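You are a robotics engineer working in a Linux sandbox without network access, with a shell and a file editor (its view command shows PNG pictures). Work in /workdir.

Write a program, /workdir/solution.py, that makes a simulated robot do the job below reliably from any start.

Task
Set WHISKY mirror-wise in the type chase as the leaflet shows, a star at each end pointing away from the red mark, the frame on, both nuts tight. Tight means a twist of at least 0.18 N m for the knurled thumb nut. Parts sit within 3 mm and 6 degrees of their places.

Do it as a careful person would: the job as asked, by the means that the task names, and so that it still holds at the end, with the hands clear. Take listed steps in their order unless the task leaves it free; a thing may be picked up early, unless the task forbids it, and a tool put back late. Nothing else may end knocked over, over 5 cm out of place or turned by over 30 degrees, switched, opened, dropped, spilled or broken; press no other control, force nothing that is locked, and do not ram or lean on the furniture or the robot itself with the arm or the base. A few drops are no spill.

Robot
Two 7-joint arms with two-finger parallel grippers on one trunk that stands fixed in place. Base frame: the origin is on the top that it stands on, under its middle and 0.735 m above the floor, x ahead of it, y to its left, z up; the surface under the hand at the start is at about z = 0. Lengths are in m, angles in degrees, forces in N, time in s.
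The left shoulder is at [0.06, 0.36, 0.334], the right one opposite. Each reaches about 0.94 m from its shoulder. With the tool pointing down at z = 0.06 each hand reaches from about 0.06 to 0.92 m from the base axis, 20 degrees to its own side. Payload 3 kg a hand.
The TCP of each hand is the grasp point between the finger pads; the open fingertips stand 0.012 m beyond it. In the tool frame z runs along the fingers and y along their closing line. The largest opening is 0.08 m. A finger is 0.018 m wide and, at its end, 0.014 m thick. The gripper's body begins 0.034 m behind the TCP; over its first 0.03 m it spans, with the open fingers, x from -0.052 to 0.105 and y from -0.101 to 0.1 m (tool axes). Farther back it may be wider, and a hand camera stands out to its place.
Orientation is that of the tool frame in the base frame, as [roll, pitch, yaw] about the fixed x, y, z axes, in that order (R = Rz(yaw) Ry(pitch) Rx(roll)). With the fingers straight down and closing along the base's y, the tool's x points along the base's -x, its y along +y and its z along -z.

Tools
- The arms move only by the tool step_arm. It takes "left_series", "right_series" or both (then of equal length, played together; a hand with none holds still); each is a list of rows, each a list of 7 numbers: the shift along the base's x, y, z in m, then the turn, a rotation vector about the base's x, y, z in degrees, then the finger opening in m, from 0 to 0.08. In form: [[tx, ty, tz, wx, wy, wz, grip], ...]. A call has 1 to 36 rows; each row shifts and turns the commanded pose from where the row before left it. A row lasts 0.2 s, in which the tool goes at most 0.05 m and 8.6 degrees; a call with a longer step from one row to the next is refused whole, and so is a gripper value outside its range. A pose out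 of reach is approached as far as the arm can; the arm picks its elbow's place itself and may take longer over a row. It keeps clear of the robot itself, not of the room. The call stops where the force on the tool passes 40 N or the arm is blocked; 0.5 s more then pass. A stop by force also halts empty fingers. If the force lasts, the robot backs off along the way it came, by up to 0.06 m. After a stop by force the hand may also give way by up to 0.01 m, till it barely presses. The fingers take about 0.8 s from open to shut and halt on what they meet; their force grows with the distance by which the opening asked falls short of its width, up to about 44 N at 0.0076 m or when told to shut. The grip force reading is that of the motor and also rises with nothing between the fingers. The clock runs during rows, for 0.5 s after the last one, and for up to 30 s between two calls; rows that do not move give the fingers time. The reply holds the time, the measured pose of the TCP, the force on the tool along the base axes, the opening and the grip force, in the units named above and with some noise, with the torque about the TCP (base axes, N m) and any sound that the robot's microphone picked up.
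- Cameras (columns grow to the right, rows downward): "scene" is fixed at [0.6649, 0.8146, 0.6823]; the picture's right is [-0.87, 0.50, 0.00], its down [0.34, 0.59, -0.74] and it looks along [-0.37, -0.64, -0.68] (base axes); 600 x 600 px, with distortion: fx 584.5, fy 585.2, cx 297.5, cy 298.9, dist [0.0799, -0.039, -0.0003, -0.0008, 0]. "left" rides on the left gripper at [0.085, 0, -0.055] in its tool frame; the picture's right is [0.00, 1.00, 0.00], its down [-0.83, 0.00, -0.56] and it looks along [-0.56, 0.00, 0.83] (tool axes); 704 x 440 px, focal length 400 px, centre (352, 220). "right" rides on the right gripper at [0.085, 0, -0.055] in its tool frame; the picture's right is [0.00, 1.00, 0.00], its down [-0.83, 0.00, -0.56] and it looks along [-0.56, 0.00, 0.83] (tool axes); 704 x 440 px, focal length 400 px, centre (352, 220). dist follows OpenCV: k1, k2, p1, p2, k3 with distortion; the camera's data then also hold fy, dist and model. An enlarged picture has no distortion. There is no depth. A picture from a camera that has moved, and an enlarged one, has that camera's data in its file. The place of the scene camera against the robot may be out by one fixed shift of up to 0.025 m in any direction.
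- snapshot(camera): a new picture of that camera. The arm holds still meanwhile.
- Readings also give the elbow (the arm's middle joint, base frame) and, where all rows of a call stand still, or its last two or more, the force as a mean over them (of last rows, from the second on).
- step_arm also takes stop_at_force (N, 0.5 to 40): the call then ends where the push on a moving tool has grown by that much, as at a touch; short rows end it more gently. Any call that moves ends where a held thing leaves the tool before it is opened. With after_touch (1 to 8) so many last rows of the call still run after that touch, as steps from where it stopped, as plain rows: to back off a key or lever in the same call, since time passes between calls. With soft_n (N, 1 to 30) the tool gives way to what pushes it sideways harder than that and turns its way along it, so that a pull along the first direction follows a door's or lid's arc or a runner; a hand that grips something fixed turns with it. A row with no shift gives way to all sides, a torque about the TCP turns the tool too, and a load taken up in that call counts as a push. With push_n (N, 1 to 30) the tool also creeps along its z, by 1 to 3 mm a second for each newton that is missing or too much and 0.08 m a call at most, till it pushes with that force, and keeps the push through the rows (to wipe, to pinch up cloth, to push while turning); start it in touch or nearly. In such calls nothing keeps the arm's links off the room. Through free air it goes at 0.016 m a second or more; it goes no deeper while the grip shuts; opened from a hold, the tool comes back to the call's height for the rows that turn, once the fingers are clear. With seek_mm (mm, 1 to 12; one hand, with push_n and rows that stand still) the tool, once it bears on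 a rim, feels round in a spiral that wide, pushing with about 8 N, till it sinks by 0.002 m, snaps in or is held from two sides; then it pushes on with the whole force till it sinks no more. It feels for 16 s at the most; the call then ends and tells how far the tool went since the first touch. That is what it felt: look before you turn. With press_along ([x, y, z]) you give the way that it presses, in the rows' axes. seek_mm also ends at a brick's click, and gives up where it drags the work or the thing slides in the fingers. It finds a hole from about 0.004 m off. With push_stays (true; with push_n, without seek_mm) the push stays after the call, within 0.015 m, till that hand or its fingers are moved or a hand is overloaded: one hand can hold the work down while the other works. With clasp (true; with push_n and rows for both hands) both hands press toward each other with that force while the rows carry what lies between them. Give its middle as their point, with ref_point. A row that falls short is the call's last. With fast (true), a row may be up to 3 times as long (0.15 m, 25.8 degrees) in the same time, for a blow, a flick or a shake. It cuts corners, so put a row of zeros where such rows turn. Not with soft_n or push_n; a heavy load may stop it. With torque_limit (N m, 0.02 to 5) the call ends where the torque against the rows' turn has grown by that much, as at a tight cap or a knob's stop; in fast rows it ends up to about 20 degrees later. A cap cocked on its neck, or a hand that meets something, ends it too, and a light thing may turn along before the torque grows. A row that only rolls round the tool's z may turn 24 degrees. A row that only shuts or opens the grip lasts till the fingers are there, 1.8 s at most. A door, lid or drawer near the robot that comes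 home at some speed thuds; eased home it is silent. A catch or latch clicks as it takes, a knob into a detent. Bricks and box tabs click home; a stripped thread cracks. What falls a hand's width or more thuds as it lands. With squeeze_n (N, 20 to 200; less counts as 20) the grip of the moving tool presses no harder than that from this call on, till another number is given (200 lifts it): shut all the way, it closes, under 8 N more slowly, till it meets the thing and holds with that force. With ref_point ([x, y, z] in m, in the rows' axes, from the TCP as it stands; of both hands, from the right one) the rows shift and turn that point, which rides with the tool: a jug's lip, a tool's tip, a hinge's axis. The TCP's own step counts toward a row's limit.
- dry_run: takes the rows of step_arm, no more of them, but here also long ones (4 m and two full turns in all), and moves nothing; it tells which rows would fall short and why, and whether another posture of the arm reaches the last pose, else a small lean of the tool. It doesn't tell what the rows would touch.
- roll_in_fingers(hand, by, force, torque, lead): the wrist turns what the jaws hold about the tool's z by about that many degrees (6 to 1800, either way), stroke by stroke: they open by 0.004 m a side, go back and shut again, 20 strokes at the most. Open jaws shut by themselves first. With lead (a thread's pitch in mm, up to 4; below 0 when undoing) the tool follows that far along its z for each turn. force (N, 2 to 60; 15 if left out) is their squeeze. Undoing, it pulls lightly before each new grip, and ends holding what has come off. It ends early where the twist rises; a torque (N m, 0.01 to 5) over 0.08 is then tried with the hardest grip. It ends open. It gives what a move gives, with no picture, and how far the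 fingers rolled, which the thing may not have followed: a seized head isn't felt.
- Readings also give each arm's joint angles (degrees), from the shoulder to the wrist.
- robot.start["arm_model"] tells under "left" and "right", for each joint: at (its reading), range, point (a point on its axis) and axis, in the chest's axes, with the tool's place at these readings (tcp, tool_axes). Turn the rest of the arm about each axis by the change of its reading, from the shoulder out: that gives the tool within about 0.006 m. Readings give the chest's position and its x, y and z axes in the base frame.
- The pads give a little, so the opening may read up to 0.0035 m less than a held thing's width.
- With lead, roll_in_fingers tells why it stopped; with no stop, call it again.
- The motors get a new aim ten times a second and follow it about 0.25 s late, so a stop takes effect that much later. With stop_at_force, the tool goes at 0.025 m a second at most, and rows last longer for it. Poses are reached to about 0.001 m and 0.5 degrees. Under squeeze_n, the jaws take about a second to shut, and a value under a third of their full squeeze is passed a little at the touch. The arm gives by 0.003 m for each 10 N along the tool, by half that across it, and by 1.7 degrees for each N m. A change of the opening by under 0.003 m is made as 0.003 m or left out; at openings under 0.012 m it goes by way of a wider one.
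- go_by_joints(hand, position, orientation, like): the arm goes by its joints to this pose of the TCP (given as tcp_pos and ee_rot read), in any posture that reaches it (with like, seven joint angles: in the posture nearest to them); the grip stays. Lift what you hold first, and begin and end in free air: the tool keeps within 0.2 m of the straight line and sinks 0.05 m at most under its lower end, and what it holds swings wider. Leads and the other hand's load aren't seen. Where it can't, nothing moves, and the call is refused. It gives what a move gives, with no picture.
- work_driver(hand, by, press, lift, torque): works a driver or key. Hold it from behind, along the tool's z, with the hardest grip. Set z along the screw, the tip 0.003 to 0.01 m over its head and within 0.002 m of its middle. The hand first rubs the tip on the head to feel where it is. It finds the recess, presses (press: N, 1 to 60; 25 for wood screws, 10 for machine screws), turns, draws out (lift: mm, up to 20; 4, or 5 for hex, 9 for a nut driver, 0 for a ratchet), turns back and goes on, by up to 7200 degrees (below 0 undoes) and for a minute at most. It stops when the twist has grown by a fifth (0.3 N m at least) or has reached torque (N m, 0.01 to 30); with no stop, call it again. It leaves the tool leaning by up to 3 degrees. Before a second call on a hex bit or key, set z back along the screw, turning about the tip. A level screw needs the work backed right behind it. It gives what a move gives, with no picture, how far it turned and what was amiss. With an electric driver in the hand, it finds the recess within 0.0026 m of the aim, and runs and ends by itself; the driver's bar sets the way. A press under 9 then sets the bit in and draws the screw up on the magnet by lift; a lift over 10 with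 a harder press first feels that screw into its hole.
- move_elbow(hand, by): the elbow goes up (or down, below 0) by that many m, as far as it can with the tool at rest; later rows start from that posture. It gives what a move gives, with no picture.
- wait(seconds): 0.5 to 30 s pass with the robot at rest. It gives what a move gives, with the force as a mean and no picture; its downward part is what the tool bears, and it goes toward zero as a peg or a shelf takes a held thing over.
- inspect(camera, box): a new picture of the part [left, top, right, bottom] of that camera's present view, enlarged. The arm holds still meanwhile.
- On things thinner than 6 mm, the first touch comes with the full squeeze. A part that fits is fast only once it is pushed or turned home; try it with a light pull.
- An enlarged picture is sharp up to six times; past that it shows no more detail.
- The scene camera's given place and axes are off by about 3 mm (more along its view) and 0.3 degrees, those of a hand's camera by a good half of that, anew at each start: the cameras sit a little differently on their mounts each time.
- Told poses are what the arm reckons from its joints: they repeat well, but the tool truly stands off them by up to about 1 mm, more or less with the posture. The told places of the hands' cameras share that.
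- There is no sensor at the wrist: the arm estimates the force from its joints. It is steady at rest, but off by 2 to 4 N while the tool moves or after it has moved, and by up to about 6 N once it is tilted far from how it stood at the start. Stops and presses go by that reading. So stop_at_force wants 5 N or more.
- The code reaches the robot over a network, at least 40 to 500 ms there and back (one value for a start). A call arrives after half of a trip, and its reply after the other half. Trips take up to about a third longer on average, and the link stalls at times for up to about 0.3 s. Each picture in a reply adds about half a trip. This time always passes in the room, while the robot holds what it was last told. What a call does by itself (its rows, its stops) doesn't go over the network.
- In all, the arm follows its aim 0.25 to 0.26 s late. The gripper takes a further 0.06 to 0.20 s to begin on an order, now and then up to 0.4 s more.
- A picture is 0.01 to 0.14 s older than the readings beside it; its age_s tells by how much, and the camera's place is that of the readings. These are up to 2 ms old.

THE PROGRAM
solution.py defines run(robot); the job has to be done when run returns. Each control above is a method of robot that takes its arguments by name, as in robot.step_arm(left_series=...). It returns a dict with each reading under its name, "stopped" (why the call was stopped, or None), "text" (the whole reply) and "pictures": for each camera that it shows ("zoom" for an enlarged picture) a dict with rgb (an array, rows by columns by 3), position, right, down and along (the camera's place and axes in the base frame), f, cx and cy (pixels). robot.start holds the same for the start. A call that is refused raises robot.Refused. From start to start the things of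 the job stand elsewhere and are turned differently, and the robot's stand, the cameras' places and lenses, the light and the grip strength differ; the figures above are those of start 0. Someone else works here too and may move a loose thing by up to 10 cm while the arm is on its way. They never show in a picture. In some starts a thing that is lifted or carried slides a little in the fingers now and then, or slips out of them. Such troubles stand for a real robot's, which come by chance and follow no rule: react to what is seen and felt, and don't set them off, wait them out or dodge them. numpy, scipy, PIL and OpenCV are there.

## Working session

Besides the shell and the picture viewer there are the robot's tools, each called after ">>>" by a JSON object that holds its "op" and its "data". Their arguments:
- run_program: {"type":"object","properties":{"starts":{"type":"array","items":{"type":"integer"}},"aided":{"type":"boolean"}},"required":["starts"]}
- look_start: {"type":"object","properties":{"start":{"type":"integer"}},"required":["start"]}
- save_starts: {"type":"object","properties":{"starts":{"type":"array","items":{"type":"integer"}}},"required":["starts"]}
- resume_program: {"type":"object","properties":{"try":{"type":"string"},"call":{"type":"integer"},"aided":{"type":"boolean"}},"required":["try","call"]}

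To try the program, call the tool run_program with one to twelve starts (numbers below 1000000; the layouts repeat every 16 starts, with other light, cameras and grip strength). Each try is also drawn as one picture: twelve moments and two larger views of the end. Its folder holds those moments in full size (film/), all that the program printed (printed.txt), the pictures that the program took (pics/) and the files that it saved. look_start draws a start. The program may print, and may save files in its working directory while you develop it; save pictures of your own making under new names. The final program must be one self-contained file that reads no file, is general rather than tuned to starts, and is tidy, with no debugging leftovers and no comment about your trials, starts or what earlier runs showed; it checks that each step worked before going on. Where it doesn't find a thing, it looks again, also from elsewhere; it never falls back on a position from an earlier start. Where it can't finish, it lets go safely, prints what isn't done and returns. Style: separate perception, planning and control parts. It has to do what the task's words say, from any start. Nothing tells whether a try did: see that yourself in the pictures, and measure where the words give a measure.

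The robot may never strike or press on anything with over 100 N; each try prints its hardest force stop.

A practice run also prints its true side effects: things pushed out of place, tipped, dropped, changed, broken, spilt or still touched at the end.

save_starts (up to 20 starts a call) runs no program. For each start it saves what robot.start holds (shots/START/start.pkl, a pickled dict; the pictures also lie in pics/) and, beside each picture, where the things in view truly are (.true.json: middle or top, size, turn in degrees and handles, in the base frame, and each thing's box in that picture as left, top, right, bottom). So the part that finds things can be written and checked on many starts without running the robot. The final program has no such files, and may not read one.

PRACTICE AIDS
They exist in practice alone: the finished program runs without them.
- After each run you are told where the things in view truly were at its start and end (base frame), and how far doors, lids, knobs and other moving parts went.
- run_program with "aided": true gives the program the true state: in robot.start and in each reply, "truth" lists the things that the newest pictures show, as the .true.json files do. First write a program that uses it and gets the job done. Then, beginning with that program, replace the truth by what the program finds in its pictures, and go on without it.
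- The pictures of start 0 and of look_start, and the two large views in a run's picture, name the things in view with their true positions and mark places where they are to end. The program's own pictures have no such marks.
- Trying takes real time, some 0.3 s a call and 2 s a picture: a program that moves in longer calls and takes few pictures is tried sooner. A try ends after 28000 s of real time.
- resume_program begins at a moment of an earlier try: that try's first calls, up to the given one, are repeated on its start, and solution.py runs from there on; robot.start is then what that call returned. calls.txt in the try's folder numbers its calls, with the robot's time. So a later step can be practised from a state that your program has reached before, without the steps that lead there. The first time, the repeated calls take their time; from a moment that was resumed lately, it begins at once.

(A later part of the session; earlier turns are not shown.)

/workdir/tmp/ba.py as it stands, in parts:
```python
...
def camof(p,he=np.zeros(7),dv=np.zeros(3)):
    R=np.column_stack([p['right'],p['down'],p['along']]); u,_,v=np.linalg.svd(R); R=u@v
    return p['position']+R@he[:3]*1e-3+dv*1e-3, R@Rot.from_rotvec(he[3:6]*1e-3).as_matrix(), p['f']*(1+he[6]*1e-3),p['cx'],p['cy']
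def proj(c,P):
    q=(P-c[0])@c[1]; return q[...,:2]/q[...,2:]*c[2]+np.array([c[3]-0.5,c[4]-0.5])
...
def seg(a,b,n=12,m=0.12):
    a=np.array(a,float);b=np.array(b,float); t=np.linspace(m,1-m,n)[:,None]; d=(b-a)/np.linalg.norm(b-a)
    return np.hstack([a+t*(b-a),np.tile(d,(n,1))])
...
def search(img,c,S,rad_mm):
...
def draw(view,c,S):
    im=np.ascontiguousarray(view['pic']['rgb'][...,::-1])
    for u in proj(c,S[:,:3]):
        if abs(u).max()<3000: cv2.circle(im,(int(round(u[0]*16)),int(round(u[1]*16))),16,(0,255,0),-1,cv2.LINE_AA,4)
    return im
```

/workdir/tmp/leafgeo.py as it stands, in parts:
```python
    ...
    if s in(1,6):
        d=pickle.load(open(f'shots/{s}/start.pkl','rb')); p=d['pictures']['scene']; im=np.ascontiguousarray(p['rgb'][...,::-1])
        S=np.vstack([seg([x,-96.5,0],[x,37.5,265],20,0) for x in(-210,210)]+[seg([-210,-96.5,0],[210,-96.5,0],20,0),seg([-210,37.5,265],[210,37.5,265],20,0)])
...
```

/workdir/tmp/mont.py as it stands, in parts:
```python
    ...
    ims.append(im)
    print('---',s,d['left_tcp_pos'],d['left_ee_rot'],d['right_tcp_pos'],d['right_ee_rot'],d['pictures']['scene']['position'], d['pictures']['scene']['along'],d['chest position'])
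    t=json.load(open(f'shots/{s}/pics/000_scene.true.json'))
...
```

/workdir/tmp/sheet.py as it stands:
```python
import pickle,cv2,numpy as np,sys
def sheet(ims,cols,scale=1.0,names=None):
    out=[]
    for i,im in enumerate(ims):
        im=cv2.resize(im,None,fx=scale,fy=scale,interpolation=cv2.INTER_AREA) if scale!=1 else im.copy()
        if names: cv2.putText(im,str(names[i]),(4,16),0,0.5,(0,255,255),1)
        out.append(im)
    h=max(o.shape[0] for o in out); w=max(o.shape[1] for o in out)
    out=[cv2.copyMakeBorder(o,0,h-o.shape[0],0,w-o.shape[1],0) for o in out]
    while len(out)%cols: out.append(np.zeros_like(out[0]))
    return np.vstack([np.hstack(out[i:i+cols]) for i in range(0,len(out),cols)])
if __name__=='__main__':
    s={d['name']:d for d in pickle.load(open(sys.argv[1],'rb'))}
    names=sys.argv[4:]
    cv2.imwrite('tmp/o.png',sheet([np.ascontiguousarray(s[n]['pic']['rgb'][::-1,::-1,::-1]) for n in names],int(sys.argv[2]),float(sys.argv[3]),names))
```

```bash
cd /workdir
cat > tmp/fing2.py <<'E'
import sys; sys.path.insert(0,'tmp')
from ba import *
from sheet import sheet
from scipy.sparse import lil_matrix
obs=[]
def add(p,tcp,rot,w,g):
    c=camof(p); R=Rot.from_euler('xyz',rot,degrees=True).as_matrix()
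    obs.append(dict(img=cv2.GaussianBlur(p['rgb'].astype(np.float32),(0,0),0.8),c=(R.T@(c[0]-tcp),R.T@c[1])+c[2:],w=w*500,g=g,pic=p))
for s in range(32):
    d=pickle.load(open(f'shots/{s}/start.pkl','rb'))
    for h in('left','right'): add(d['pictures'][h],d[h+'_tcp_pos'],d[h+'_ee_rot'],d[h+'_width'],(s,h))
print('mount',np.mean([o['c'][0] for o in obs],0),np.std([o['c'][0] for o in obs],0),np.mean([o['c'][1][:,2] for o in obs],0),np.std([o['c'][1][:,2] for o in obs],0),set(o['c'][2] for o in obs))
for s in(1,6):
    for d in pickle.load(open(f'runs/008_start{s}/saved.pkl','rb')):
        if d['name'] in('f80','f50','f25'): add(d['pic'],d['tcp'],d['rot'],d['width'],(s,'left'))
groups=sorted({o['g'] for o in obs})
def model(q,w):
    a,b,zt,c0,c1,b2=q; S=[]
    for s in(-1,1):
        S+=[seg([a,s*(w+b),-2],[a,s*(w+b),11],10,0),seg([a,s*(w+2),zt],[a,s*(w+9),zt],8,0),seg([a,s*(w+c0),-5],[a,s*(w+c1),-13],6,0),seg([a,s*(w+b2),0],[a,s*(w+b2),9],5,0)]
    S=np.vstack(S); S[:,:3]*=1e-3; return S
x=np.r_[8.8,10,12.5,10.5,15.5,15,np.zeros(3*len(groups))]
def cam(x,o):
    i=6+3*groups.index(o['g']); return (o['c'][0]+x[i:i+3]*1e-3,)+o['c'][1:]
for rad in(2.5,2,1.2,0.7,0.5):
    O=[search(o['img'],cam(x,o),model(x[:6],o['w']),rad) for o in obs]
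    def res(x): return np.r_[np.concatenate([(((proj(cam(x,o),model(x[:6],o['w'])[:,:3])-uv)*n).sum(1)*sc)*ok for o,(uv,n,ok,sc) in zip(obs,O)]),x[6:]*0.03]
    sp=lil_matrix((58*len(obs)+len(x)-6,len(x))); sp[:58*len(obs),:6]=1
    for k,o in enumerate(obs): i=6+3*groups.index(o['g']); sp[58*k:58*k+58,i:i+3]=1
    for k in range(len(x)-6): sp[58*len(obs)+k,6+k]=1
    r=least_squares(res,x,loss='cauchy',f_scale=rad/5,jac_sparsity=sp,max_nfev=30,x_scale='jac',tr_options=dict(atol=1e-10,btol=1e-10)); x=r.x
    H=x[6:].reshape(-1,3); print(rad,np.round(x[:6],2),np.median(abs(r.fun)),H.mean(0).round(2),H.std(0).round(2))
print('start0 left',H[groups.index((0,'left'))],'BA said (tool axes)',obs[0]['c'][1]@[-0.94,0.86,0.33])
print(np.round(np.median(abs(r.fun[:58*len(obs)].reshape(-1,29)),0),2))
cv2.imwrite('tmp/o.png',sheet([draw(obs[i],cam(x,obs[i]),model(x[:6],obs[i]['w'])) for i in(-1,-3)],2))
E
time python3 tmp/fing2.py
```

```text
mount [ 8.51043892e-02  8.14169740e-05 -5.50773446e-02] [0.00054584 0.00050788 0.00099017] [-5.62270602e-01 -5.32282331e-05  8.26952186e-01] [0.00066063 0.00110067 0.00044923] {np.float64(399.7)}
2.5 [ 8.78  9.89 12.45 10.02 15.04 14.89] 0.07485580083236681 [0.07 0.05 0.93] [1.15 0.77 2.43]
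2 [ 9.08  9.52 12.17  9.39 14.59 14.48] 0.06264870029543412 [-0.24  0.09  1.67] [1.29 0.85 2.49]
1.2 [ 9.11  9.49 12.12  9.32 14.58 14.43] 0.056733845323094306 [-0.28  0.1   1.69] [1.28 0.84 2.49]
0.7 [ 9.11  9.49 12.11  9.31 14.58 14.42] 0.04792183067865117 [-0.28  0.1   1.7 ] [1.28 0.84 2.49]
0.5 [ 9.11  9.49 12.11  9.31 14.58 14.42] 0.04792697048086288 [-0.28  0.1   1.69] [1.28 0.84 2.52]
start0 left [-0.52484819 -0.83164952  2.97229594] BA said (tool axes) [-0.89749616 -0.93914445 -0.21120688]
[0.05 0.05 0.04 0.03 0.03 0.03 0.03 0.03 0.04 0.07 0.06 0.05 0.06 0.06
 0.07 0.07 0.07 0.14 0.09 0.06 0.05 0.04 0.03 0.   0.05 0.05 0.05 0.05
 0.05]
real	0m15.606s
user	0m14.569s
sys	0m0.684s
```

View /workdir/tmp/o.png

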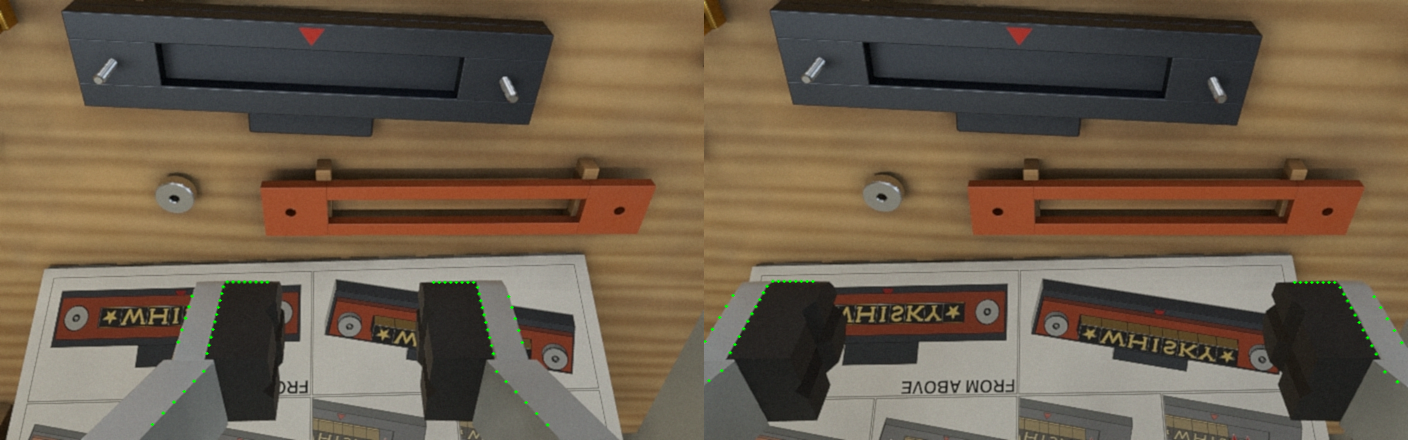

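```bash
cd /workdir; cat >> tmp/fing2.py <<'E'
np.set_printoptions(linewidth=200,suppress=True)
for k in list(range(0,12))+[64,65,66,67,68,69]:
    o=obs[k]; print(o['g'],o['w'],np.round(o['c'][0]*1e3,2),'he',np.round(H[groups.index(o['g'])],2),'true',np.round(o['c'][0]*1e3+H[groups.index(o['g'])],2))
D={d['name']:d for d in pickle.load(open('runs/005_start0/saved.pkl','rb'))}
for n in('around','held0'):
    d=D[n]; add(d['pic'],d['tcp'],d['rot'],0.0399 if n=='around' else 0.0198,(0,'left')); print(np.round(obs[-1]['c'][0]*1e3,2))
cv2.imwrite('tmp/o.png',sheet([draw(obs[i],cam(x,obs[i]),model(x[:6],obs[i]['w'])) for i in(-1,-2,0,1)],2))
E
python3 tmp/fing2.py | tail -20
```

```text
(0, 'left') 40.050000000000004 [ 84.9   0.  -54.4] he [-0.52 -0.83  2.97] true [ 84.38  -0.83 -51.43]
(0, 'right') 40.050000000000004 [ 85.3    0.84 -55.6 ] he [ 0.24 -0.54  1.27] true [ 85.55   0.31 -54.32]
(1, 'left') 39.95 [ 85.1  -0.5 -54.2] he [1.71 1.37 0.13] true [ 86.81   0.87 -54.07]
(1, 'right') 39.95 [ 85.4   -0.75 -56.05] he [-0.28  2.38  1.91] true [ 85.12   1.63 -54.14]
(2, 'left') 40.050000000000004 [ 85.2  -0.3 -54.3] he [-0.18 -0.46  1.73] true [ 85.02  -0.76 -52.57]
(2, 'right') 40.050000000000004 [ 85.2   -0.35 -55.9 ] he [-3.02  0.05  1.32] true [ 82.19  -0.3  -54.58]
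(3, 'left') 39.95 [ 84.3    0.15 -53.9 ] he [-0.71 -1.38  0.46] true [ 83.59  -1.23 -53.44]
(3, 'right') 39.95 [ 84.1    0.55 -56.4 ] he [-2.05  0.46  2.74] true [ 82.05   1.   -53.66]
(4, 'left') 40.0 [ 85.49  -0.1  -54.15] he [-0.63 -1.28  1.17] true [ 84.86  -1.38 -52.98]
(4, 'right') 40.0 [ 85.9   0.  -56.4] he [ 0.27 -0.13  1.84] true [ 86.17  -0.13 -54.56]
(5, 'left') 39.95 [ 85.3    0.19 -54.1 ] he [0.04 1.46 1.91] true [ 85.34   1.65 -52.19]
(5, 'right') 39.95 [ 85.4    0.95 -55.55] he [1.16 0.83 1.78] true [ 86.56   1.77 -53.77]
(1, 'left') 39.95 [ 84.85  -0.67 -54.2 ] he [1.71 1.37 0.13] true [ 86.57   0.71 -54.07]
(1, 'left') 24.95 [ 84.71  -0.38 -54.1 ] he [1.71 1.37 0.13] true [ 86.43   0.99 -53.97]
(1, 'left') 12.5 [ 84.71  -0.38 -54.1 ] he [1.71 1.37 0.13] true [ 86.43   0.99 -53.97]
(6, 'left') 40.099999999999994 [ 85.47   0.04 -54.25] he [-1.54  0.04  1.08] true [ 83.92   0.08 -53.17]
(6, 'left') 25.1 [ 85.39   0.12 -54.25] he [-1.54  0.04  1.08] true [ 83.85   0.16 -53.17]
(6, 'left') 12.55 [ 85.65   0.1  -54.35] he [-1.54  0.04  1.08] true [ 84.11   0.13 -53.27]
[ 85.21  -0.37 -54.45]
[ 85.25   0.11 -54.3 ]
```

View /workdir/tmp/o.png

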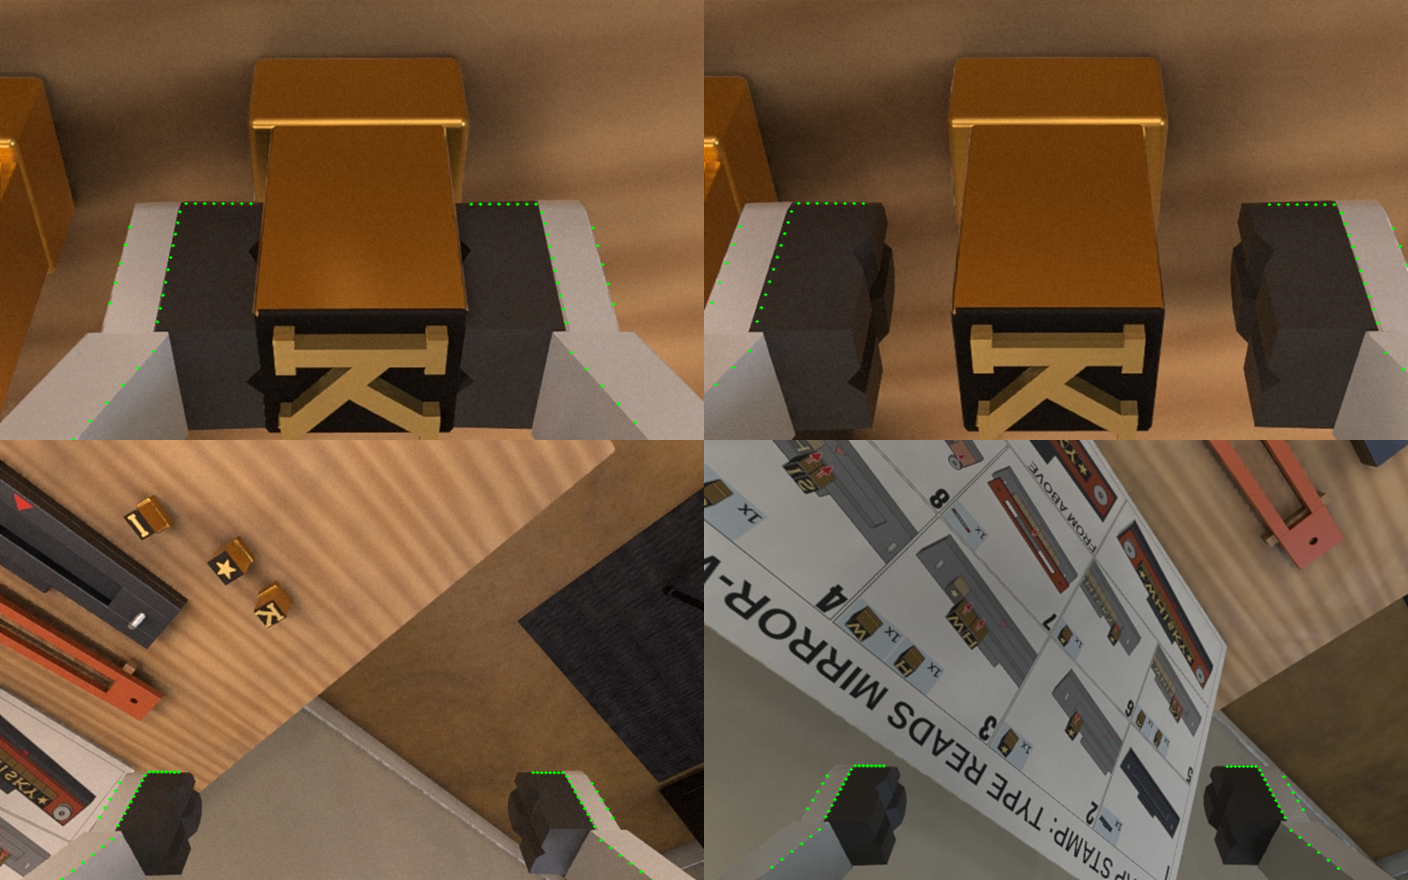

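```bash
cd /workdir && ls && ls tmp runs
```

```text
pics
runs
shots
solution.py
start0
tmp
runs:
002_start1
003_start0
004_start0
005_start0
006_start0
007_start0
008_start1
008_start6
009_start3

tmp:
ba.py
ba1.pkl
ba1.py
ba2.py
fing.py
fing2.py
glyphs.pkl
glyphs.py
hand.py
leaf.png
leafgeo.py
m0.png
m1.png
m2.png
m3.png
mont.py
o.png
sheet.py
top.png
top_all.png
```

```bash
cd /workdir && cat tmp/ba.py && cat tmp/sheet.py && cat solution.py
```

```text
import pickle,cv2,numpy as np
from scipy.spatial.transform import Rotation as Rot
from scipy.optimize import least_squares
from scipy.ndimage import map_coordinates
def camof(p,he=np.zeros(7),dv=np.zeros(3)):
    R=np.column_stack([p['right'],p['down'],p['along']]); u,_,v=np.linalg.svd(R); R=u@v
    return p['position']+R@he[:3]*1e-3+dv*1e-3, R@Rot.from_rotvec(he[3:6]*1e-3).as_matrix(), p['f']*(1+he[6]*1e-3),p['cx'],p['cy']
def proj(c,P):
    q=(P-c[0])@c[1]; return q[...,:2]/q[...,2:]*c[2]+np.array([c[3]-0.5,c[4]-0.5])
def Rz(a): return Rot.from_euler('z',a,degrees=True).as_matrix()
def seg(a,b,n=12,m=0.12):
    a=np.array(a,float);b=np.array(b,float); t=np.linspace(m,1-m,n)[:,None]; d=(b-a)/np.linalg.norm(b-a)
    return np.hstack([a+t*(b-a),np.tile(d,(n,1))])
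def rect(x0,x1,y0,y1,z,n=30,k=8): return np.vstack([seg([x0,y0,z],[x1,y0,z],n,.03),seg([x0,y1,z],[x1,y1,z],n,.03),seg([x0,y0,z],[x0,y1,z],k),seg([x1,y0,z],[x1,y1,z],k)])
def circ(x,y,z,r,n=16):
    a=np.arange(n)*2*np.pi/n; return np.column_stack([x+r*np.cos(a),y+r*np.sin(a),z+0*a,-np.sin(a),np.cos(a),0*a])
def place(S,x,y,yaw):
    R=Rz(yaw); return np.hstack([(S[:,:3]@R.T+[x,y,0])*1e-3,S[:,3:]@R.T])
def search(img,c,S,rad_mm):
    uv=proj(c,S[:,:3]); t=proj(c,S[:,:3]+1e-4*S[:,3:])-uv; t/=np.linalg.norm(t,axis=1)[:,None]; n=np.column_stack([-t[:,1],t[:,0]])
    z=((S[:,:3]-c[0])@c[1])[:,2]; r=max(2,np.median(rad_mm*1e-3*c[2]/z))
    s=np.arange(-r-1,r+1.01,0.5); G=0
    for k in (-2,0,2):
        P=uv[:,None]+s[None,:,None]*n[:,None]+k*t[:,None]
        G=G+np.stack([map_coordinates(img[...,ch],[P[...,1],P[...,0]],order=1,mode='nearest') for ch in range(3)],-1)
    g=np.linalg.norm(G[:,2:]-G[:,:-2],axis=2)/3; s=s[1:-1]
    i=np.clip(g.argmax(1),1,len(s)-2); a=np.arange(len(i))
    off=s[i]+0.25*(g[a,i-1]-g[a,i+1])/np.minimum(g[a,i-1]-2*g[a,i]+g[a,i+1],-1e-6)
    ok=(g[a,i]>2.5)&(g.argmax(1)==i)&(uv[:,0]>r+3)&(uv[:,0]<700-r)&(uv[:,1]>r+3)&(uv[:,1]<436-r)&(z>0)
    return uv+off[:,None]*n,n,ok,z/c[2]*1e3
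def fit(views,model,P,free,rads,he=None,prior_v=0.3,fixhe=False):
    he=np.zeros(7) if he is None else he.copy()
    imgs=[cv2.GaussianBlur(v['pic']['rgb'].astype(np.float32),(0,0),0.8) for v in views]
    groups=sorted({v['name'].split('_')[0] for v in views}); gi=[groups.index(v['name'].split('_')[0]) for v in views]
    x=np.r_[[P[k] for k in free],he,np.zeros(3*len(groups))]; nf=len(free); he0=he.copy()
    def un(x):
        Q=dict(P); Q.update(zip(free,x[:nf])); return Q,[camof(v['pic'],x[nf:nf+7],x[nf+7+3*g:nf+10+3*g]) for v,g in zip(views,gi)]
    for rad in rads:
        Q,C=un(x); c0=[c[0] for c in C]
        obs=[search(im,c,model(Q,c[0]),rad) for im,c in zip(imgs,C)]
        def res(x):
            Q,C=un(x); r=[]
            for c,cc,(uv,n,ok,sc) in zip(C,c0,obs):
                r.append((((proj(c,model(Q,cc)[:,:3])-uv)*n).sum(1)*sc)[ok])
            return np.r_[np.concatenate(r),(x[nf:nf+7]-he0)*(10 if fixhe else 0.01),x[nf+7:]*0.1/prior_v]
        o=least_squares(res,x,loss='soft_l1' if rad>1 else 'cauchy',f_scale=rad/6,max_nfev=12); x=o.x
        print(rad,len(o.fun),np.median(abs(o.fun)))
    Q,C=un(x); print({k:round(Q[k],2) for k in free}); print('he',np.round(x[nf:nf+7],2)); print(np.round(x[nf+7:].reshape(-1,3),2))
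    return Q,x[nf:nf+7],C
def draw(view,c,S):
    im=np.ascontiguousarray(view['pic']['rgb'][...,::-1])
    for u in proj(c,S[:,:3]):
        if abs(u).max()<3000: cv2.circle(im,(int(round(u[0]*16)),int(round(u[1]*16))),16,(0,255,0),-1,cv2.LINE_AA,4)
    return im
import pickle,cv2,numpy as np,sys
def sheet(ims,cols,scale=1.0,names=None):
    out=[]
    for i,im in enumerate(ims):
        im=cv2.resize(im,None,fx=scale,fy=scale,interpolation=cv2.INTER_AREA) if scale!=1 else im.copy()
        if names: cv2.putText(im,str(names[i]),(4,16),0,0.5,(0,255,255),1)
        out.append(im)
    h=max(o.shape[0] for o in out); w=max(o.shape[1] for o in out)
    out=[cv2.copyMakeBorder(o,0,h-o.shape[0],0,w-o.shape[1],0) for o in out]
    while len(out)%cols: out.append(np.zeros_like(out[0]))
    return np.vstack([np.hstack(out[i:i+cols]) for i in range(0,len(out),cols)])
if __name__=='__main__':
    s={d['name']:d for d in pickle.load(open(sys.argv[1],'rb'))}
    names=sys.argv[4:]
    cv2.imwrite('tmp/o.png',sheet([np.ascontiguousarray(s[n]['pic']['rgb'][::-1,::-1,::-1]) for n in names],int(sys.argv[2]),float(sys.argv[3]),names))
import numpy as np, pickle
from scipy.spatial.transform import Rotation as Rot

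def Rof(rpy): return Rot.from_euler('xyz', rpy, degrees=True).as_matrix()
def down(yaw, tilt=0):
    return Rot.from_euler('z',yaw,degrees=True).as_matrix() @ Rof([180,0,180]) @ Rot.from_euler('y',tilt,degrees=True).as_matrix()
def run(robot):
    st=dict(robot.start); saved=[]
    def move(hand,p,R,g=0.08):
        p0=np.array(st[hand+'_tcp_pos']); R0=Rof(st[hand+'_ee_rot'])
        w=Rot.from_matrix(R@R0.T).as_rotvec(degrees=True); d=np.array(p)-p0
        n=int(max(np.linalg.norm(d)/0.04,np.linalg.norm(w)/8))+1
        r=robot.step_arm(**{hand+'_series':[list(d/n)+list(w/n)+[g]]*n+[[0]*6+[g]]*3})
        st.update(r); print(hand,np.round(p,4), st[hand+'_tcp_pos'], st[hand+'_joint angles'], r['stopped'])
    def snap(hand,name,box=None,**kw):
        r=robot.snapshot(camera=hand) if box is None else robot.inspect(camera=hand,box=box)
        saved.append(dict(name=name,hand=hand,pic=list(r['pictures'].values())[0],tcp=st[hand+'_tcp_pos'],rot=st[hand+'_ee_rot'],width=st[hand+'_width'],truth=st['truth'],**kw))
    def look(hand,pt,dist,yaw,tilt):
        R=down(yaw,tilt); cam=np.array(pt)-dist*(R@np.array([-0.56,0,0.83]))
        move(hand,cam-R@np.array([0.085,0,-0.055]),R)
    things=list(st['truth'])
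    move('right',[0.42,-0.05,0.42],down(20)); move('right',[0.28,-0.22,0.55],down(30))
    t=[t for t in things if 'letter s' in t['name']][0]
    p=np.array(t['centre']); p[2]=0.038
    look('left',p,0.2,-80,34); snap('left','g_s',[293,183,411,257],thing=t)
    move('left',[0.40,0.27,0.30],down(0),0.034)
    look('right',[0.39,0.27,0.37],0.40,90,-56)
    snap('right','h0'); snap('right','h0z',[192,120,512,320])
    move('left',[0.40,0.27,0.30],down(-90),0.034)
    snap('right','h1'); snap('right','h1z',[192,120,512,320])
    pickle.dump(saved,open('saved.pkl','wb'))
```

View /workdir/start0/pics/000_scene.png

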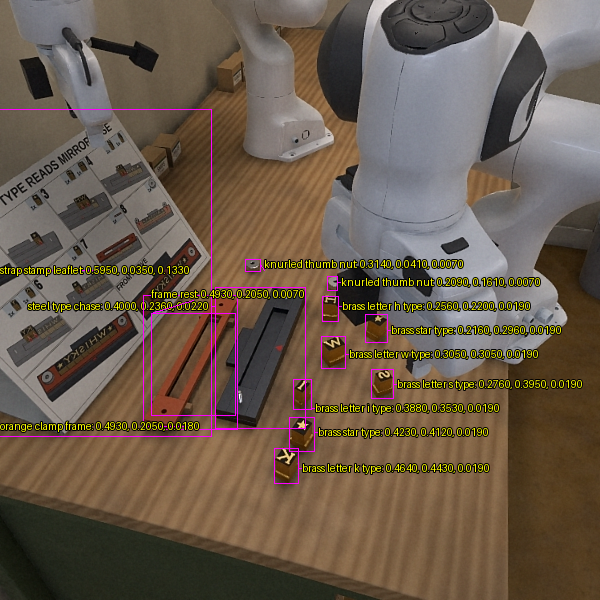

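```bash
cd /workdir && python3 - <<'E'
import pickle
s=pickle.load(open('runs/008_start1/saved.pkl','rb'))
print([d['name'] for d in s])
for t in s[0]['truth']: print(t)
import json
st=pickle.load(open('shots/0/start.pkl','rb'))
print(st.keys())
print(st['arm_model'])
print(st['text'])
E
python3 tmp/sheet.py runs/008_start1/saved.pkl 2 1 s0 s1 s2 s1_0
```

```text
['f80', 'f50', 'f25', 'f0', 's0', 's0_0', 's0_1', 's0_2', 's0_3', 's1', 's1_0', 's1_1', 's1_2', 's1_3', 's2', 's2_0', 's2_1', 's2_2', 's2_3', 'g_k', 'g_i', 'g_w', 'g_star', 'g_star', 'g_y', 'g_s', 'g_h']
{'name': 'steel type chase', 'centre': [0.466, 0.295, 0.022], 'size': [0.27, 0.082, 0.043], 'yaw': -135.0, 'tilt': 0, 'foot_top_z': [0.0, 0.043]}
{'name': 'brass star type', 'centre': [0.276, 0.34, 0.019], 'size': [0.023, 0.026, 0.038], 'yaw': -99.0, 'tilt': 0, 'foot_top_z': [0.0, 0.038]}
{'name': 'brass letter y type', 'centre': [0.29, 0.236, 0.019], 'size': [0.02, 0.026, 0.038], 'yaw': -129.0, 'tilt': 0, 'foot_top_z': [0.0, 0.038]}
{'name': 'brass letter k type', 'centre': [0.66, 0.487, 0.019], 'size': [0.022, 0.026, 0.038], 'yaw': -132.0, 'tilt': 0, 'foot_top_z': [0.0, 0.038]}
{'name': 'brass letter s type', 'centre': [0.381, 0.332, 0.019], 'size': [0.017, 0.026, 0.038], 'yaw': 126.0, 'tilt': 0, 'foot_top_z': [0.0, 0.038]}
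{'name': 'brass letter i type', 'centre': [0.485, 0.523, 0.019], 'size': [0.014, 0.026, 0.038], 'yaw': 15.0, 'tilt': 0, 'foot_top_z': [0.0, 0.038]}
{'name': 'brass letter h type', 'centre': [0.285, 0.177, 0.019], 'size': [0.024, 0.026, 0.038], 'yaw': -56.0, 'tilt': 0, 'foot_top_z': [0.0, 0.038]}
{'name': 'brass letter w type', 'centre': [0.405, 0.398, 0.019], 'size': [0.029, 0.026, 0.038], 'yaw': -29.0, 'tilt': 0, 'foot_top_z': [0.0, 0.038]}
{'name': 'brass star type', 'centre': [0.5, 0.438, 0.019], 'size': [0.023, 0.026, 0.038], 'yaw': 162.0, 'tilt': 0, 'foot_top_z': [0.0, 0.038]}
{'name': 'orange clamp frame', 'centre': [0.604, 0.272, 0.018], 'size': [0.264, 0.044, 0.008], 'yaw': -136.0, 'tilt': 0, 'foot_top_z': [0.014, 0.022]}
{'name': 'knurled thumb nut', 'centre': [0.352, 0.174, 0.007], 'size': [0.027, 0.027, 0.013], 'yaw': -46.0, 'tilt': 0, 'foot_top_z': [0.0, 0.013]}
{'name': 'knurled thumb nut', 'centre': [0.356, 0.109, 0.007], 'size': [0.027, 0.027, 0.013], 'yaw': -162.0, 'tilt': 0, 'foot_top_z': [0.0, 0.013]}
{'name': 'frame rest', 'centre': [0.604, 0.272, 0.007], 'size': [0.19, 0.06, 0.014], 'yaw': -136.0, 'tilt': 0, 'foot_top_z': [0.0, 0.014]}
{'name': 'strap stamp leaflet', 'centre': [0.701, 0.123, 0.133], 'size': [0.42, 0.193, 0.265], 'yaw': -131.0, 'tilt': 0, 'foot_top_z': [0.0, 0.265]}
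dict_keys(['stopped', 'text', 'clock', 'left_tcp_pos', 'left_ee_rot', 'left_force', 'left_torque', 'left_width', 'left_gripper_force', 'left_joint angles', 'left_elbow', 'right_tcp_pos', 'right_ee_rot', 'right_force', 'right_torque', 'right_width', 'right_gripper_force', 'right_joint angles', 'right_elbow', 'chest position', 'chest axes', 'pictures', 'arm_model'])
{'left': {'at': [-26.48, -30.31, 1.3, 155.16, 0.82, 55.16, -25.8], 'range': [[-164.0, 164.0], [-99.0, 99.0], [-164.0, 164.0], [6.0, 174.0], [-164.0, 164.0], [-33.0, 179.0], [-209.0, 119.0]], 'point': [[0.06, 0.36, 0.0], [0.06, 0.36, 0.0], [-0.0828, 0.2889, 0.2728], [-0.0182, 0.3189, 0.3145], [0.3084, 0.4757, 0.1627], [0.3084, 0.4757, 0.1627], [0.3876, 0.514, 0.0557]], 'axis': [[0.0, 0.0, -1.0], [-0.446, 0.8951, 0.0], [0.4518, 0.2251, -0.8633], [-0.4283, 0.9036, 0.0115], [-0.7387, -0.3574, 0.5715], [-0.4357, 0.9001, -0.0003], [0.0, 0.0003, 1.0]], 'slides': [False, False, False, False, False, False, False], 'tcp': [0.3876, 0.514, -0.0443], 'tool_axes': [[-1.0, -0.0006, 0.0], [-0.0006, 1.0, -0.0003], [0.0, -0.0003, -1.0]]}, 'right': {'at': [35.17, 13.13, 5.28, 100.21, -1.09, 66.55, 41.05], 'range': [[-164.0, 164.0], [-99.0, 99.0], [-164.0, 164.0], [6.0, 174.0], [-164.0, 164.0], [-33.0, 179.0], [-209.0, 119.0]], 'point': [[0.06, -0.36, 0.0], [0.06, -0.36, 0.0], [0.1187, -0.3187, 0.3078], [0.1797, -0.2664, 0.2891], [0.4725, -0.0159, 0.2131], [0.4725, -0.0159, 0.2131], [0.5392, 0.042, 0.1064]], 'axis': [[0.0, 0.0, 1.0], [-0.576, 0.8175, 0.0], [0.1857, 0.1308, 0.9739], [-0.6467, 0.7624, 0.0209], [0.6951, 0.6005, -0.3952], [-0.6526, 0.7577, 0.0035], [0.0, 0.0045, -1.0]], 'slides': [False, False, False, False, False, False, False], 'tcp': [0.5392, 0.0425, 0.0064], 'tool_axes': [[-1.0, 0.0054, 0.0001], [0.0054, 1.0, 0.0045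], [0.0, 0.0045, -1.0]]}}
clock: 0.0
left_tcp_pos: [0.3876, 0.5142, 0.2896]
left_ee_rot: [-180.0, 0.0, -180.0]
left_force: [0.0, 0.0, 0.0]
left_torque: [0.0, 0.0, 0.0]
left_width: 0.0801
left_gripper_force: 0.1
left_joint angles: [-26.5, -30.3, 1.3, 155.2, 0.8, 55.2, -25.8]
left_elbow: [-0.018, 0.3189, 0.648]
right_tcp_pos: [0.5393, 0.0423, 0.3405]
right_ee_rot: [179.7, 0.0, 179.7]
right_force: [0.0, 0.0, 0.0]
right_torque: [0.0, 0.0, 0.0]
right_width: 0.0801
right_gripper_force: 0.0
right_joint angles: [35.2, 13.1, 5.3, 100.2, -1.1, 66.6, 41.0]
right_elbow: [0.1801, -0.2659, 0.6231]
chest position: [-0.0001, -0.0001, 0.3339]
chest axes: [[1.0, 0.0, 0.0], [0.0, 1.0, 0.0], [0.0, 0.0, 1.0]]
```

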